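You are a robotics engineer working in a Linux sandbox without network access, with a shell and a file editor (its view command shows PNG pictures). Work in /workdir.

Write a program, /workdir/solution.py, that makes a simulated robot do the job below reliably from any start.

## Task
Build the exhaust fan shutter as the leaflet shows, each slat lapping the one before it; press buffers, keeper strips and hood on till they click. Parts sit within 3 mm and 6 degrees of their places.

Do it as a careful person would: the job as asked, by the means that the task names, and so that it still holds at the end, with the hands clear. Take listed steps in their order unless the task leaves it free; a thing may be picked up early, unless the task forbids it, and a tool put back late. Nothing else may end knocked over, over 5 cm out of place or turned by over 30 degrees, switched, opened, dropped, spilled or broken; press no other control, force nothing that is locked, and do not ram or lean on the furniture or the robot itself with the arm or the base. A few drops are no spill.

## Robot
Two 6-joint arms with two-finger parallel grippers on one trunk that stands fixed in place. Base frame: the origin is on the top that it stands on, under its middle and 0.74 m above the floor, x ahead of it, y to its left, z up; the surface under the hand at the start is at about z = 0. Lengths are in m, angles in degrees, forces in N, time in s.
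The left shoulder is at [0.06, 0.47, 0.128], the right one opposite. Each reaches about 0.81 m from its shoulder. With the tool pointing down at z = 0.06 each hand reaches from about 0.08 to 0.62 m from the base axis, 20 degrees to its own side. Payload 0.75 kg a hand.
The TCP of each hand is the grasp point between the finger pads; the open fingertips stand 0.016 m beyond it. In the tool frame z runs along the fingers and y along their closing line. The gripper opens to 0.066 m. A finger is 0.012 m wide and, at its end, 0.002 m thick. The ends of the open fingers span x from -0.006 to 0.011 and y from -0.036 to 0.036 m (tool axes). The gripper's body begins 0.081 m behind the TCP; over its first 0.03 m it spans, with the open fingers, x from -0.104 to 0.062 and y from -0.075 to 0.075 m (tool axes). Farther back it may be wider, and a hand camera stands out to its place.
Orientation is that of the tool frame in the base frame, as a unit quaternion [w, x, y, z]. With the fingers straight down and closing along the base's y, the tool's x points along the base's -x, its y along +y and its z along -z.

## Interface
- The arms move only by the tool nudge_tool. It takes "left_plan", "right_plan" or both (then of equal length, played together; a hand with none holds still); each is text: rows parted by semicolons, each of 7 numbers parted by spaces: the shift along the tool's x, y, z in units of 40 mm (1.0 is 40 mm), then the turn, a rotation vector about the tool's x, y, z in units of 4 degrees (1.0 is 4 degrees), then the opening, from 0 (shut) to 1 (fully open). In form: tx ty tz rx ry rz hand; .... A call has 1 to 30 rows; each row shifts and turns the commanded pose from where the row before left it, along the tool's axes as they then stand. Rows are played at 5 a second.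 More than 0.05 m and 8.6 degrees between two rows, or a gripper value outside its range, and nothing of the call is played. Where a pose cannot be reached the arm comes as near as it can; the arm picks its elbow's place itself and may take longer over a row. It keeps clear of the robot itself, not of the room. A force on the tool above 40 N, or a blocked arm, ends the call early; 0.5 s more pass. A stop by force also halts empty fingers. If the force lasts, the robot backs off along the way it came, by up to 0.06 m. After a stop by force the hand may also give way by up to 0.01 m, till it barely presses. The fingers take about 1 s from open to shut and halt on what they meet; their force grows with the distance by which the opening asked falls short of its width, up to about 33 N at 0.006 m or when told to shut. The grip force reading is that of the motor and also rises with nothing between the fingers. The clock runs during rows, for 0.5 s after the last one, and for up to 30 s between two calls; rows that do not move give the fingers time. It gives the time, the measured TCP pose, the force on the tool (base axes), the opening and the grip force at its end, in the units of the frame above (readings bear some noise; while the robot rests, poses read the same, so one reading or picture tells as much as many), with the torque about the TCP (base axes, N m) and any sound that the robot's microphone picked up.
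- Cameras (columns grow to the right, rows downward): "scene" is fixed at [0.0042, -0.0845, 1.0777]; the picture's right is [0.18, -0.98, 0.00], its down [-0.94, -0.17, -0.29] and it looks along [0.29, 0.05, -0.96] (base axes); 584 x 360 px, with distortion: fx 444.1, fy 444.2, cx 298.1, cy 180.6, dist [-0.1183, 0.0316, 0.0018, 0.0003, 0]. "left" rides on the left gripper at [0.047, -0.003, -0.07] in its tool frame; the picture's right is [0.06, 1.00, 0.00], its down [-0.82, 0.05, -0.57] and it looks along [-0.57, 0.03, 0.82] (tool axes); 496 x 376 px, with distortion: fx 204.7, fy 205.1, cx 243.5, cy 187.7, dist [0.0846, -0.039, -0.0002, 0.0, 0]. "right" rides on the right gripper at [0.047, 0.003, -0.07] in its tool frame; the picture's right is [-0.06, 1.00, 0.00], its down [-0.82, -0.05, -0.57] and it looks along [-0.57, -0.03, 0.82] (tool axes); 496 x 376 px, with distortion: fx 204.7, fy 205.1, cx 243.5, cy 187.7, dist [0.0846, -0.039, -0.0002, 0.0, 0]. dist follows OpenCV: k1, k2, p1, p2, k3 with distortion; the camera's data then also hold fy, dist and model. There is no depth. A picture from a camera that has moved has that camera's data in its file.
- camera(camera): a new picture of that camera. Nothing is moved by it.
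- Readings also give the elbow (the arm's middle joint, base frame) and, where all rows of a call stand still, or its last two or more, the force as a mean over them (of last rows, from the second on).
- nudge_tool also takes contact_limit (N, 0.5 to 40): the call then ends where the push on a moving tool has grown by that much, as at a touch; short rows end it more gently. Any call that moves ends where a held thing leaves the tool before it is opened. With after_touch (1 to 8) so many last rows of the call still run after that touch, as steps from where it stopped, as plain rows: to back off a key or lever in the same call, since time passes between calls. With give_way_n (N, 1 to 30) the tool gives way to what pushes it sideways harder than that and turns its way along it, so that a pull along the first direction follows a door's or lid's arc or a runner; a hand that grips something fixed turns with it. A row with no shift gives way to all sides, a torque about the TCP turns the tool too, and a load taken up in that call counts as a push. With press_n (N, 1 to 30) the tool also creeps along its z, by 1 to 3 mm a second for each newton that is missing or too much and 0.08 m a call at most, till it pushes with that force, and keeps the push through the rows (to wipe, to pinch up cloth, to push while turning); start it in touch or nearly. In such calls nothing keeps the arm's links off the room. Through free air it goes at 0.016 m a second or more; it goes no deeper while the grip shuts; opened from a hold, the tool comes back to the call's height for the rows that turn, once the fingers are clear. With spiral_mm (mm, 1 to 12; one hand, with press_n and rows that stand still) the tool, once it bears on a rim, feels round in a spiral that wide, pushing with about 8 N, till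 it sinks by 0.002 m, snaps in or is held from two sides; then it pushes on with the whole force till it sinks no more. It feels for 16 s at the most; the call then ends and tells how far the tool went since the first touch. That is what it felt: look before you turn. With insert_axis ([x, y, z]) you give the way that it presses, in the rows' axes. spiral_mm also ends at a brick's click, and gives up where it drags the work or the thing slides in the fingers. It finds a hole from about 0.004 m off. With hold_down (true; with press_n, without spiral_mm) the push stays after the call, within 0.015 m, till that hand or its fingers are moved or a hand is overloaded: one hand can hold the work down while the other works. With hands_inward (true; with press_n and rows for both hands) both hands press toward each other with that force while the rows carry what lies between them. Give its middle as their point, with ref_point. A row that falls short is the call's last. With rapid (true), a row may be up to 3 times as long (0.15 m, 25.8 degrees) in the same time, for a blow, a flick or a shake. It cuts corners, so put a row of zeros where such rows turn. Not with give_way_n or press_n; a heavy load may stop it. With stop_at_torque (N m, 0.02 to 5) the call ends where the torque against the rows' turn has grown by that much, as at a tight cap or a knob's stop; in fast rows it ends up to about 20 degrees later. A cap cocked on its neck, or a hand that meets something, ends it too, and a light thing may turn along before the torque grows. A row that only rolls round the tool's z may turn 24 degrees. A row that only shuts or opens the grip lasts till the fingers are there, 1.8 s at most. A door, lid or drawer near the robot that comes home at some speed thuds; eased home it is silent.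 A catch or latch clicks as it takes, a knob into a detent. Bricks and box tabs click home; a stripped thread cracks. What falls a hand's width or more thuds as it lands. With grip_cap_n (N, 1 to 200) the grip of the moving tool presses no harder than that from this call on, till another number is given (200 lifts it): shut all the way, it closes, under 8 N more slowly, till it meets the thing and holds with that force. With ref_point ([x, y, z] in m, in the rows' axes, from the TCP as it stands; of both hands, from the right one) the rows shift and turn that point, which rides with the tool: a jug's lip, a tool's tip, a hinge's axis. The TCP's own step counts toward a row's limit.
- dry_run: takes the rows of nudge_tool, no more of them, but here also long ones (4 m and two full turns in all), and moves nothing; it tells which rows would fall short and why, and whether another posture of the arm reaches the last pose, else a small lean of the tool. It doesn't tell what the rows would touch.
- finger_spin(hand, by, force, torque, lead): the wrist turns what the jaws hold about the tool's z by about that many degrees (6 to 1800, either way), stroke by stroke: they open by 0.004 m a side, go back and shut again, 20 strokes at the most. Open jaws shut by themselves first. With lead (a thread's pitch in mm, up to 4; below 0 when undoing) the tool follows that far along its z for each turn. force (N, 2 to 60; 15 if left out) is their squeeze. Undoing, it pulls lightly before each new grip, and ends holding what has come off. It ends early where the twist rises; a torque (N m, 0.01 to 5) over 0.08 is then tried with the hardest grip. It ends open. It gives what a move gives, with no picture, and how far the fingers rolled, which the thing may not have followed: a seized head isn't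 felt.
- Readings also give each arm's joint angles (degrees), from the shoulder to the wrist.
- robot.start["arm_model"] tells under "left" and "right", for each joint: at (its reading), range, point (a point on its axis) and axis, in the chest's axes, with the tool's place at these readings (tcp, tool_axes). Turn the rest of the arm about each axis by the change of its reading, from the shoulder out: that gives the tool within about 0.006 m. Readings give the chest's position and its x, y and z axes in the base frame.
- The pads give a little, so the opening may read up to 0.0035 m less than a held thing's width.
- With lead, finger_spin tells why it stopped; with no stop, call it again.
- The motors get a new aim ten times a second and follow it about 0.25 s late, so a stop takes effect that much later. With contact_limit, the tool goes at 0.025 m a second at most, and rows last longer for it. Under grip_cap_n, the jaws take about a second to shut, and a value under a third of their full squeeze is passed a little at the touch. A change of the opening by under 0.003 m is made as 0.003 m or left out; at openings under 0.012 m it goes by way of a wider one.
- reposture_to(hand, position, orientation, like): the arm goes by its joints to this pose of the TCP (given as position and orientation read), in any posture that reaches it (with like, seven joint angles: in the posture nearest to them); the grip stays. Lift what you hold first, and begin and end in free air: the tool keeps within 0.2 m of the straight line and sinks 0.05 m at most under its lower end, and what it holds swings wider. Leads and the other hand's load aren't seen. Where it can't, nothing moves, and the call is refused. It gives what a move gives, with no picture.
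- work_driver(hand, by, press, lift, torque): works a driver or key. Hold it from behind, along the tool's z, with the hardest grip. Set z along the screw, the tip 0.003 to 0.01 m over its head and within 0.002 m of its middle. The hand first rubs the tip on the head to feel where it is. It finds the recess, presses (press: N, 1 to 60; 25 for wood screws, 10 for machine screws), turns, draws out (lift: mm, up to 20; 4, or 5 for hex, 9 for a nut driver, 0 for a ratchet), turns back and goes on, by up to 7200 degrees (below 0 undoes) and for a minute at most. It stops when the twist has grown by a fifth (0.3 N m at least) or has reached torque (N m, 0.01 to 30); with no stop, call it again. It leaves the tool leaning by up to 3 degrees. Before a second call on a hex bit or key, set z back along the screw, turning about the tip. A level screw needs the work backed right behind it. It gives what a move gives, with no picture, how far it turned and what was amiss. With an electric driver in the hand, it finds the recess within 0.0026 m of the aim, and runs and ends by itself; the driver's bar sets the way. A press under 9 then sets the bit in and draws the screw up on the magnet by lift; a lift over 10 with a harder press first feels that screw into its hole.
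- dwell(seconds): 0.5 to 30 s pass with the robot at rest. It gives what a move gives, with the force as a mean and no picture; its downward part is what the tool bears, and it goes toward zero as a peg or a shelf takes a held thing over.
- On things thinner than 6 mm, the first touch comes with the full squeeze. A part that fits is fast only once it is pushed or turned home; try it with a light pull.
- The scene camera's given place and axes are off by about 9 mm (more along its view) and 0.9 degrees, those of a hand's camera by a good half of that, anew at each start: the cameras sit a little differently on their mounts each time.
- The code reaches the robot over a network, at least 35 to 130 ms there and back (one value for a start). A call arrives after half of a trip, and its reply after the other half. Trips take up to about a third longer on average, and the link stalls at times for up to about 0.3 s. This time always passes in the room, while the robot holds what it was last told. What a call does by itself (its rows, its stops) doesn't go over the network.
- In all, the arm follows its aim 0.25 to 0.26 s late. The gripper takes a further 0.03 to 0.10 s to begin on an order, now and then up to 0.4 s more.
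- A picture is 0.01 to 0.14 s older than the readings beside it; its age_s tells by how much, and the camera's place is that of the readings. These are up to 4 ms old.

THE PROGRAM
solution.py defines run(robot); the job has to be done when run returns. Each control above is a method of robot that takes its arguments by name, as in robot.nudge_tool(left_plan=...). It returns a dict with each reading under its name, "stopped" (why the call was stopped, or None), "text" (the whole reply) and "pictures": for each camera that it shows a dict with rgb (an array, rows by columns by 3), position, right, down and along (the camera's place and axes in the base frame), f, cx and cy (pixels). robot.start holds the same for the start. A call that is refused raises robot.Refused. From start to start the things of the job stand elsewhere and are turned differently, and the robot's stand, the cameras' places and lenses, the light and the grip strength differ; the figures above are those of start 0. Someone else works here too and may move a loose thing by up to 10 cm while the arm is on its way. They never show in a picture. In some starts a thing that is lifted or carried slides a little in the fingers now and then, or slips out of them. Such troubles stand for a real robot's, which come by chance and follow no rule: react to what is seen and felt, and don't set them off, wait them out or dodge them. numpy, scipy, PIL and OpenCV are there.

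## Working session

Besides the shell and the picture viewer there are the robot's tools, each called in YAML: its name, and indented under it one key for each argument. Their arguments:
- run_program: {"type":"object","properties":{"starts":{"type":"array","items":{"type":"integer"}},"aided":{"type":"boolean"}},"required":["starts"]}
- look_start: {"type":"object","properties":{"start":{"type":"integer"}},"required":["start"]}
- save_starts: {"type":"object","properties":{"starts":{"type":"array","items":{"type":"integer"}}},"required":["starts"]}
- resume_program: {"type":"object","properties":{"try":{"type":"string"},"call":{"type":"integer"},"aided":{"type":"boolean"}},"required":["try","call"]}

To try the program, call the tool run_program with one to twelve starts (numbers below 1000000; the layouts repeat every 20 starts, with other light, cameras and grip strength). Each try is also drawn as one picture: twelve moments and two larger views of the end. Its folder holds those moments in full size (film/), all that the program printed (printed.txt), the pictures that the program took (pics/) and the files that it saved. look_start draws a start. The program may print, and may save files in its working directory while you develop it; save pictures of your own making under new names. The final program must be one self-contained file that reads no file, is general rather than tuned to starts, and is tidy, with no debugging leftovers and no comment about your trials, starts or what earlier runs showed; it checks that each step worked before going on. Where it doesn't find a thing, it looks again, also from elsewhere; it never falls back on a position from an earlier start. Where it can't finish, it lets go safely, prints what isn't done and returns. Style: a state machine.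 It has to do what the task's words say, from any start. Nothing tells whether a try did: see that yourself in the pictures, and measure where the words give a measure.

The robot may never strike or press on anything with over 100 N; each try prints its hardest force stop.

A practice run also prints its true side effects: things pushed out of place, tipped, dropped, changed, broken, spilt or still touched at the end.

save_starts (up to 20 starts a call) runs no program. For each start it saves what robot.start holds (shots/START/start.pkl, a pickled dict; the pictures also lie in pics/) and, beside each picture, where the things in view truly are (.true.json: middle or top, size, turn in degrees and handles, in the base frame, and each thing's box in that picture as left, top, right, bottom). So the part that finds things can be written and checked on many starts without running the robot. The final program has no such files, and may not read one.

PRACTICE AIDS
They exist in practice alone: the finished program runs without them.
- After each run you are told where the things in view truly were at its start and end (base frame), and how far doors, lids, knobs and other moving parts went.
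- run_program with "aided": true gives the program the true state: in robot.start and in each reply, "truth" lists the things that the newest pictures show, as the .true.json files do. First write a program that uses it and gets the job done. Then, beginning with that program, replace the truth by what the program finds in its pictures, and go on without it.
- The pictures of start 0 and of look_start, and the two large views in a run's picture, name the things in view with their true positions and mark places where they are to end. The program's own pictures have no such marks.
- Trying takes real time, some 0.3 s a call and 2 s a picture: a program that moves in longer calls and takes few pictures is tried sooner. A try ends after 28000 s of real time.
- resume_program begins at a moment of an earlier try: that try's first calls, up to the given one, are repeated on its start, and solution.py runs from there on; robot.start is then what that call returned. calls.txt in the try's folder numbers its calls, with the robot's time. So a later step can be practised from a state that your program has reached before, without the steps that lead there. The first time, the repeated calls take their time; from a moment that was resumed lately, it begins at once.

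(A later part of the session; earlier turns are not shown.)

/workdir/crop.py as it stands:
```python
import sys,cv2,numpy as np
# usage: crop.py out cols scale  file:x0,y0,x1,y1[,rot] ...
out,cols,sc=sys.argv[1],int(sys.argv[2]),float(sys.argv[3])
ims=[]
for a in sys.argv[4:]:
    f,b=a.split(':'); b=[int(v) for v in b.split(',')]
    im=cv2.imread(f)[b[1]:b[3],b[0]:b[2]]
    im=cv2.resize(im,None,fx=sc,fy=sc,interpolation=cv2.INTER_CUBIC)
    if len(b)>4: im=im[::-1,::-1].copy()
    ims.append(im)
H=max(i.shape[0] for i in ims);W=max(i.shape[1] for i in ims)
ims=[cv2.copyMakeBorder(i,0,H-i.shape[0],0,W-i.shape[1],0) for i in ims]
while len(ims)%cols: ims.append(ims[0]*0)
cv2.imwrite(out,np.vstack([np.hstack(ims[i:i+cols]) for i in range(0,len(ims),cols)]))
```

View /workdir/v/m.png

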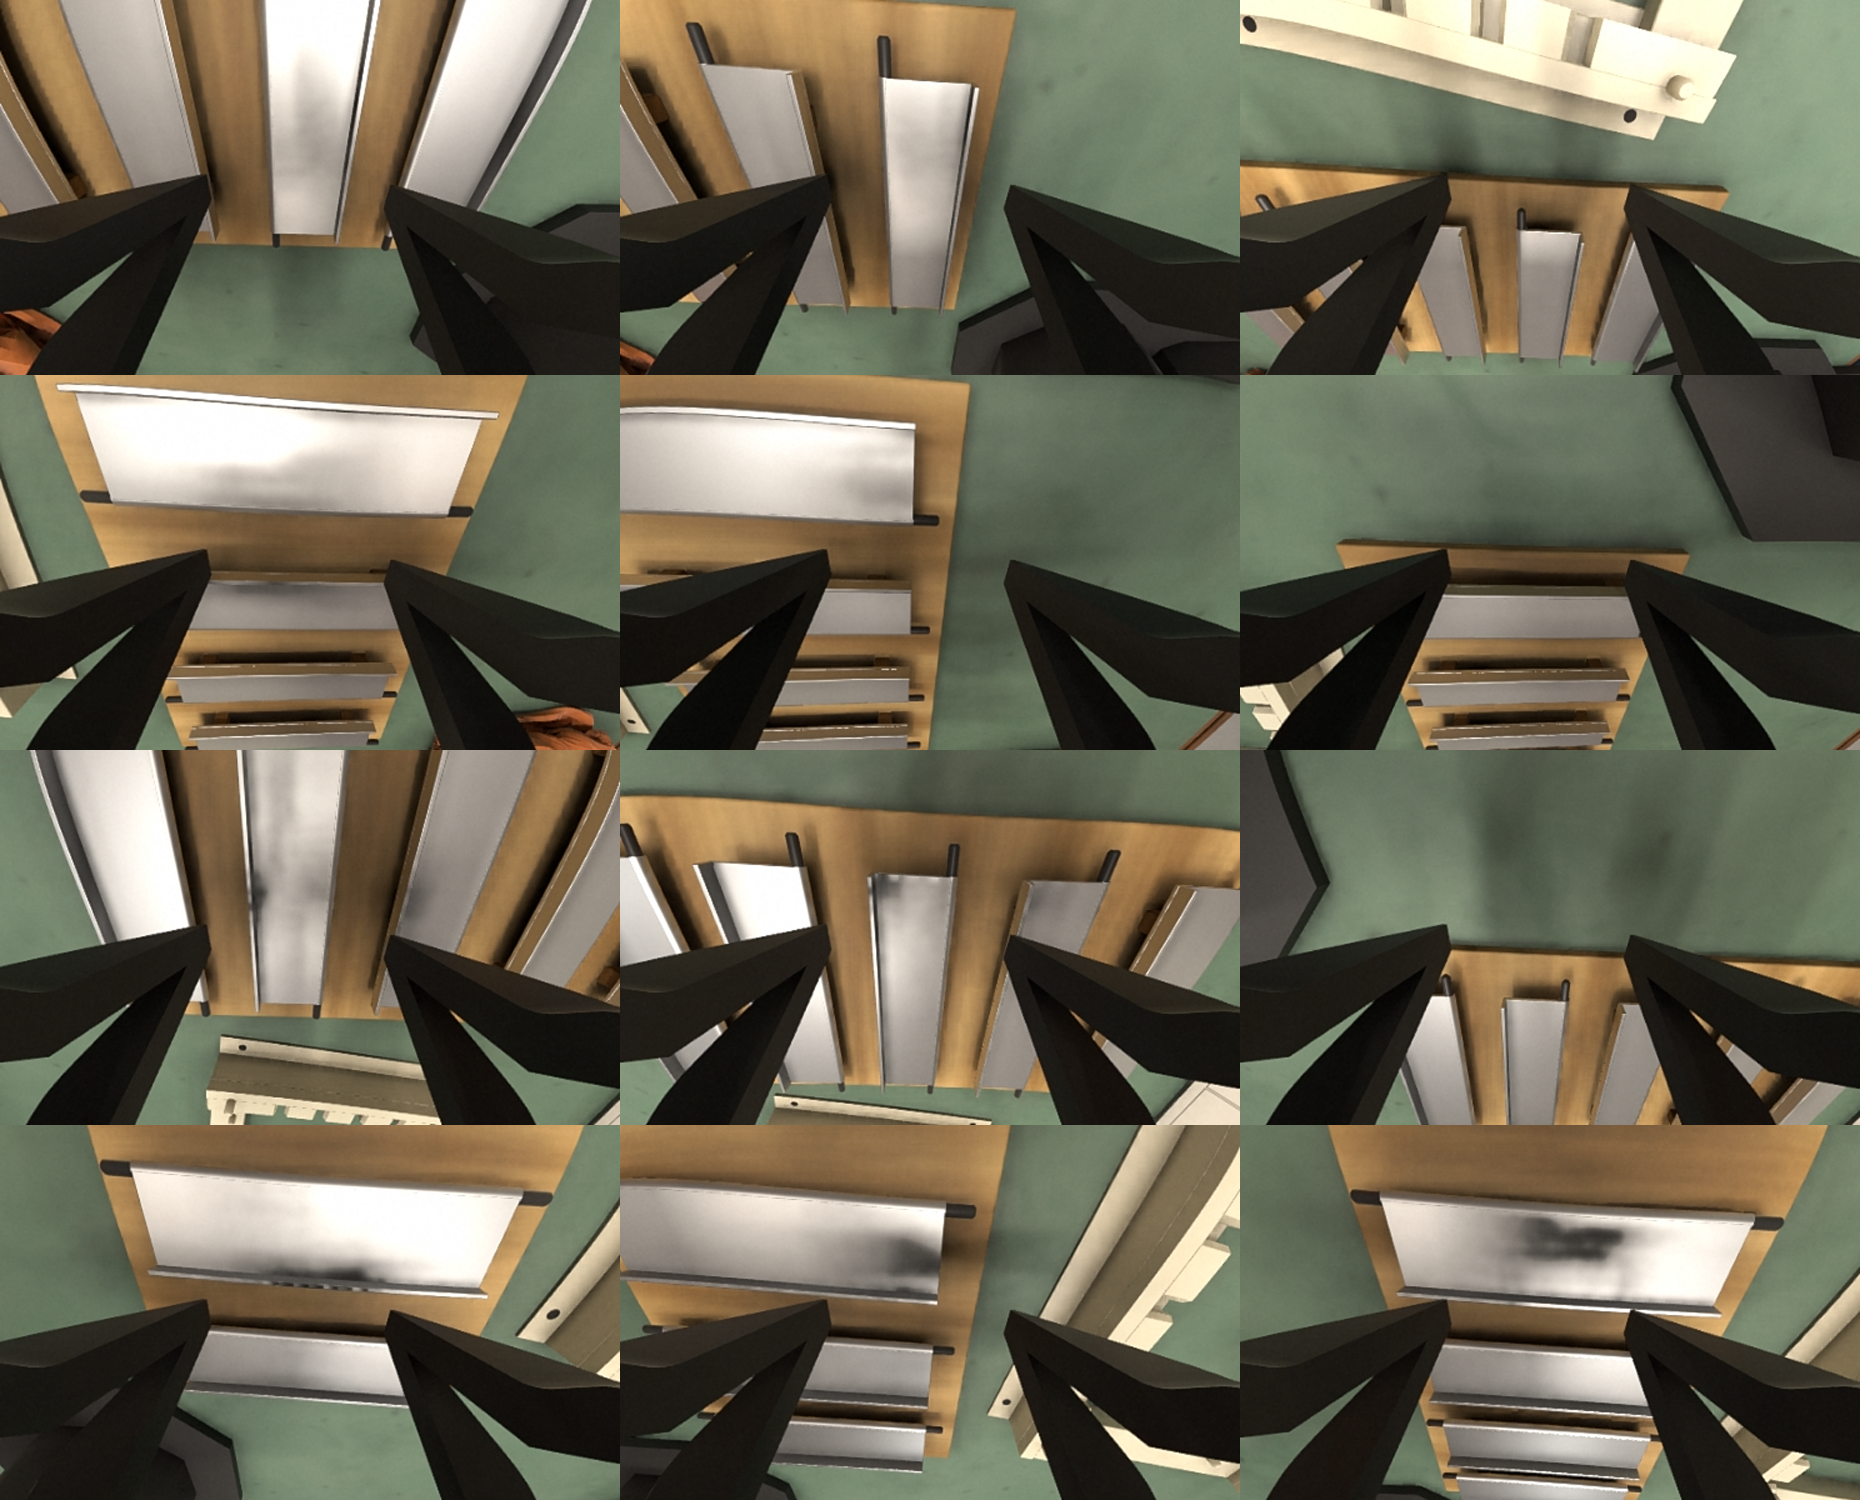

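View /workdir/v/m2.png

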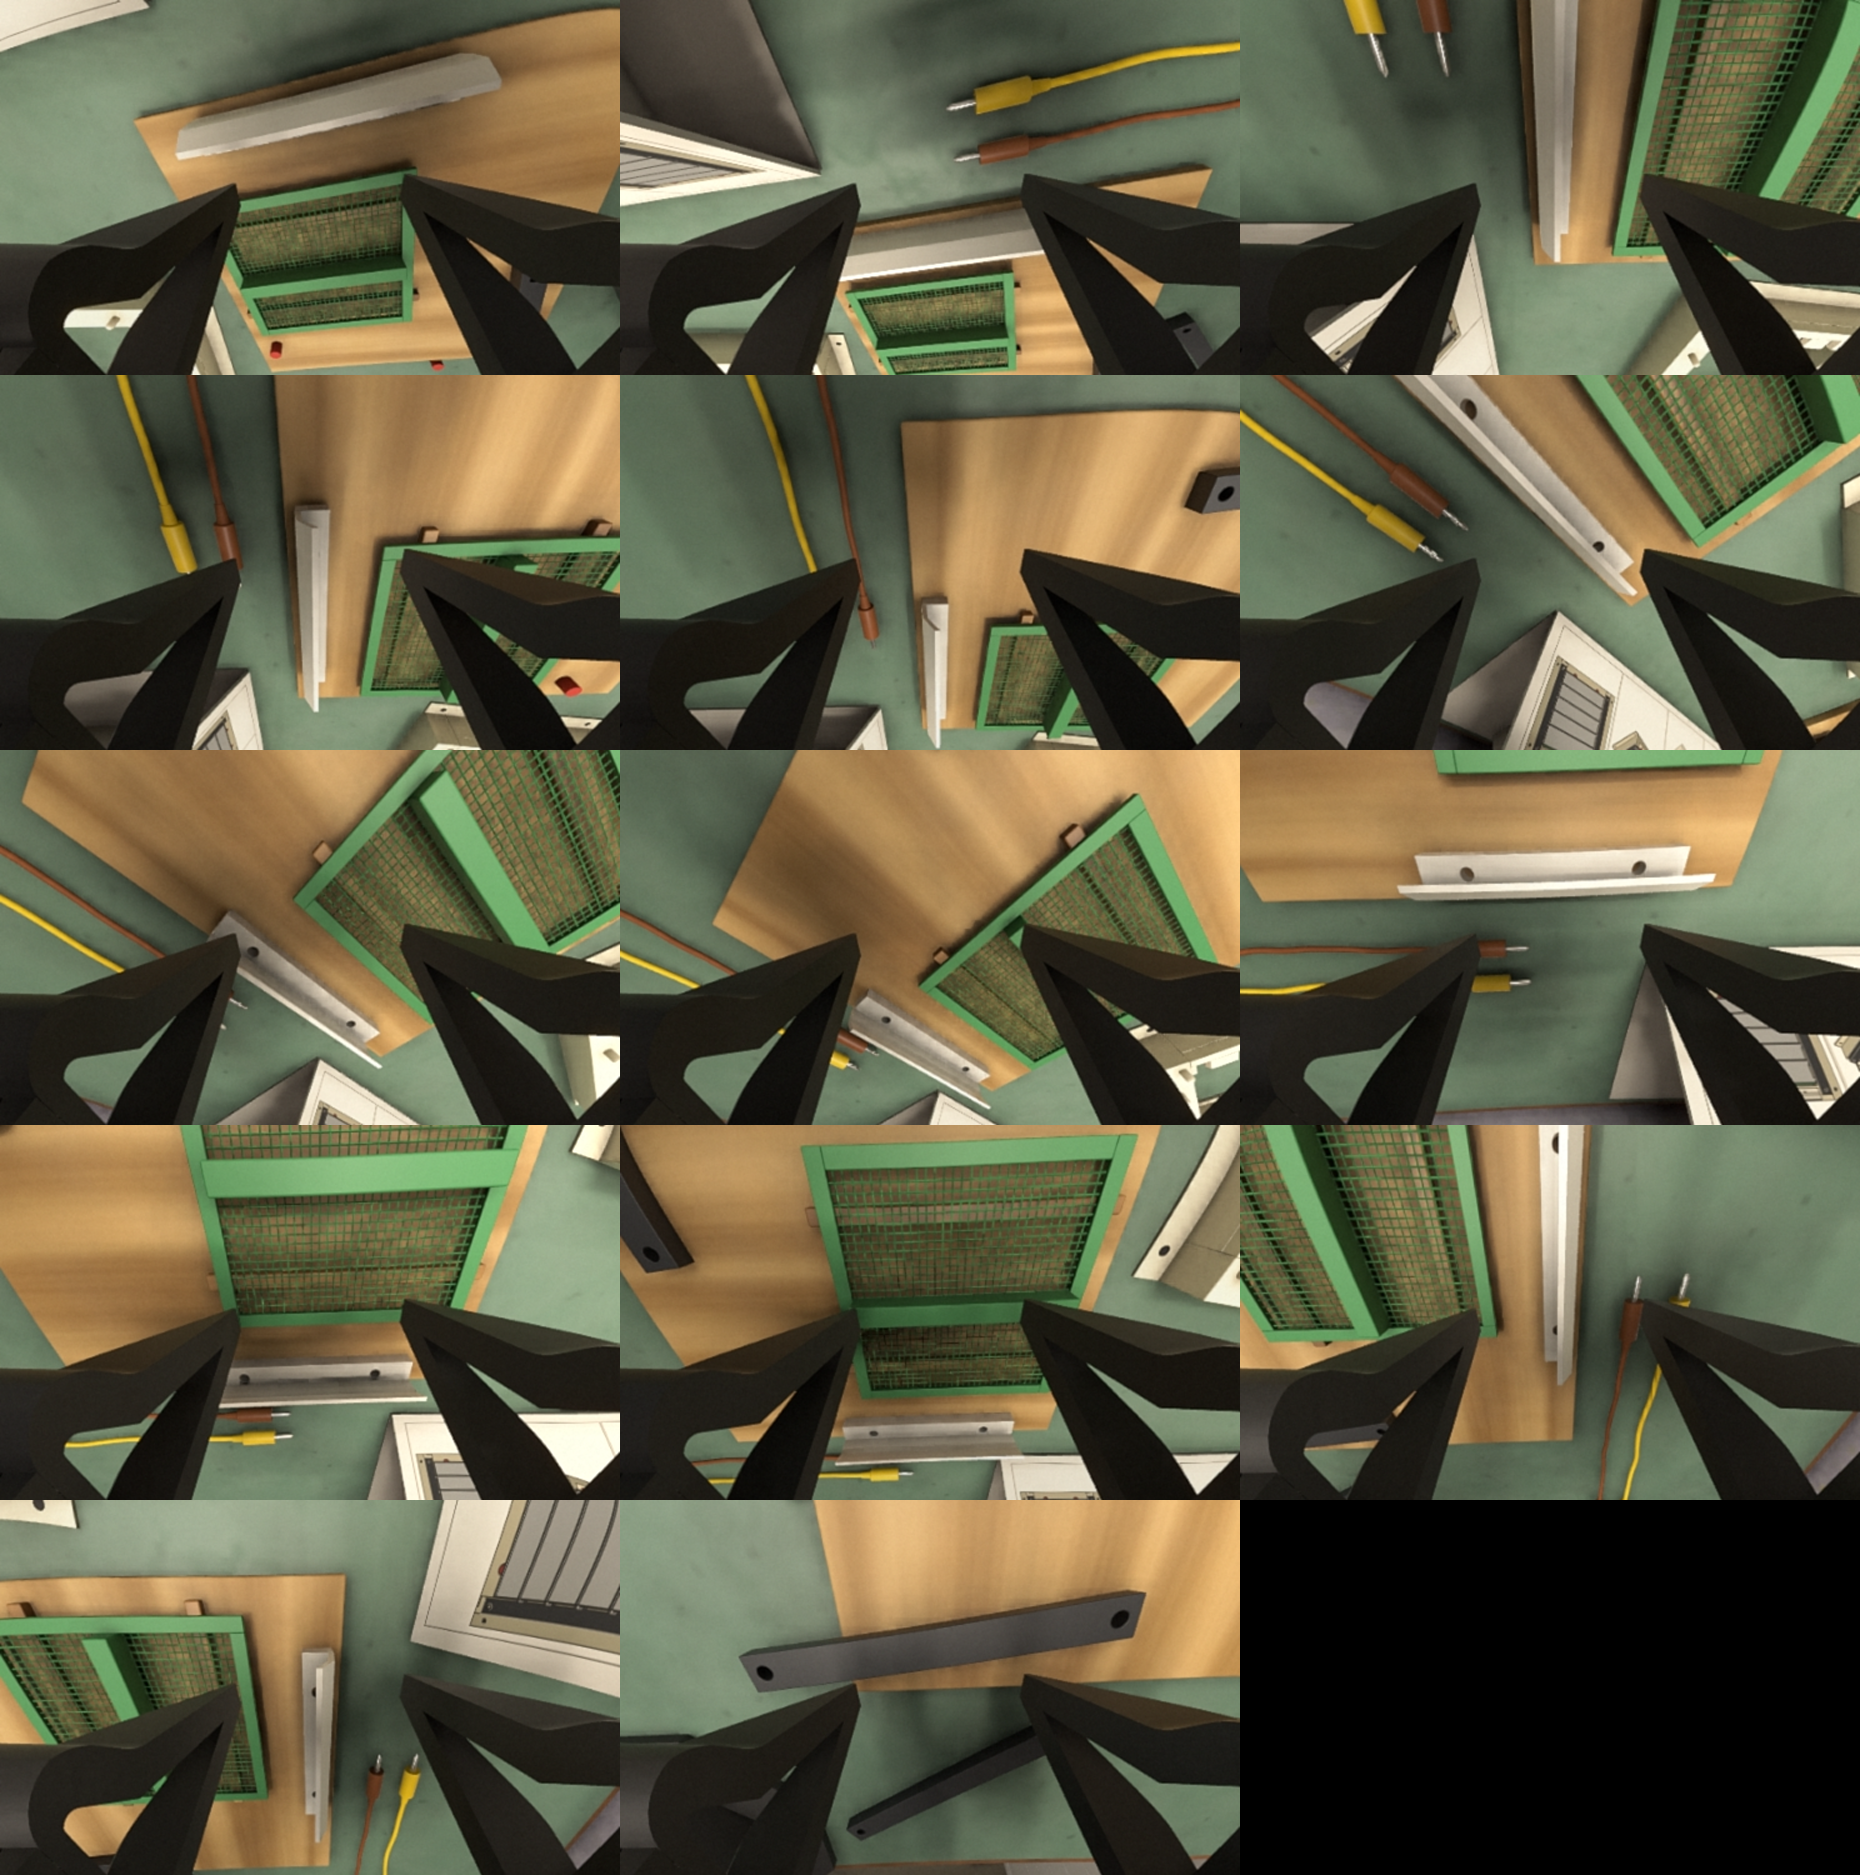

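```bash
cd /workdir; P=runs/005_start7/pics; python3 crop.py v/m.png 4 5 $P/092_right.png:210,90,290,160 $P/094_right.png:215,165,295,235 $P/112_right.png:220,105,300,175 $P/112_right.png:220,215,300,285 $P/034_left.png:210,155,290,225 $P/031_left.png:200,20,290,90 $P/045_left.png:50,55,170,125 $P/048_left.png:200,170,280,240; python3 crop.py v/m2.png 4 1.6 $P/{128,131,133,135}_right.png:100,0,400,220 $P/{059,061,064,066}_left.png:100,100,400,320
```

```text
(no output)
```

View /workdir/v/m.png

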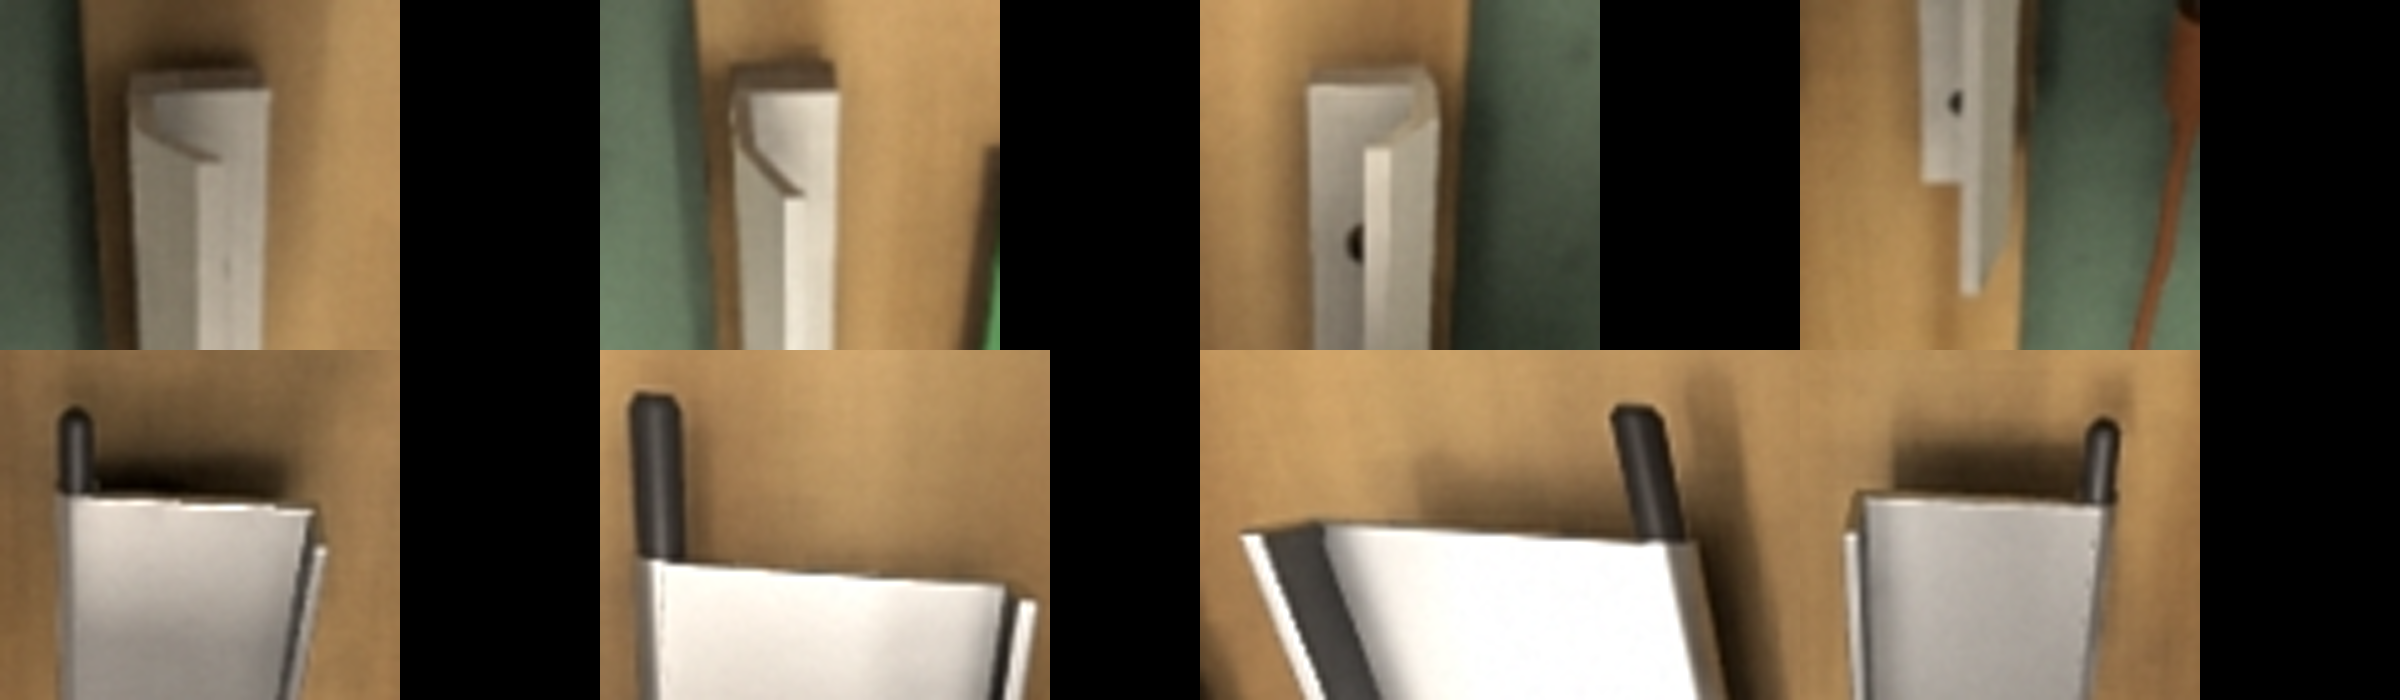

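View /workdir/v/m2.png

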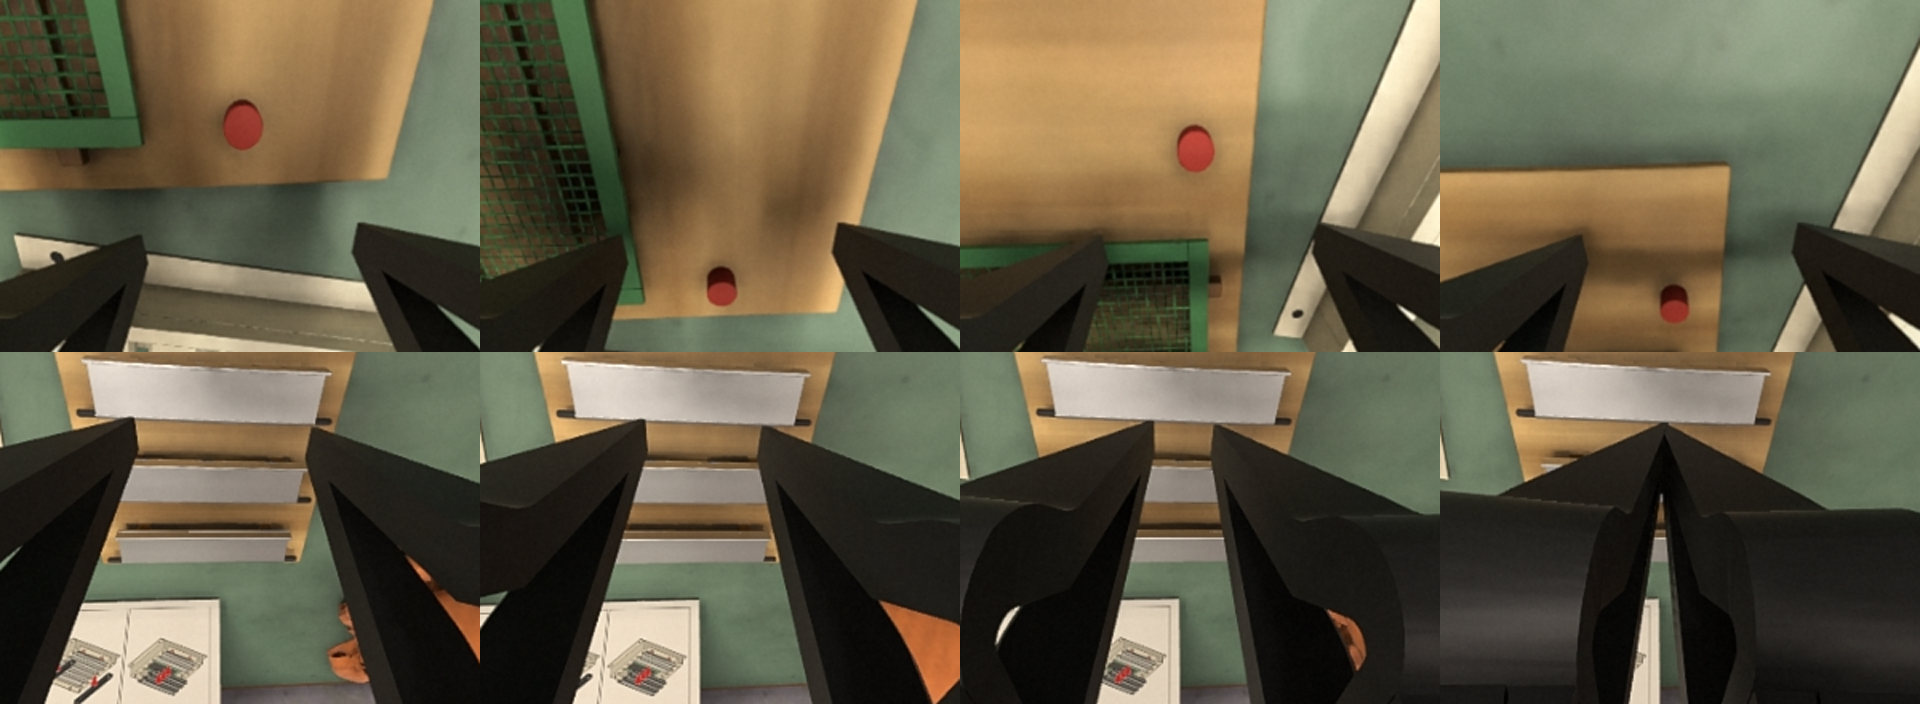

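```bash
cd /workdir; P=runs/004_start0/pics; python3 crop.py v/m.png 2 3.4 $P/056_left.png:180,0,480,220 $P/058_left.png:160,0,460,260 $P/040_left.png:150,80,450,300  $P/047_left.png:130,0,430,250
```

```text
(no output)
```

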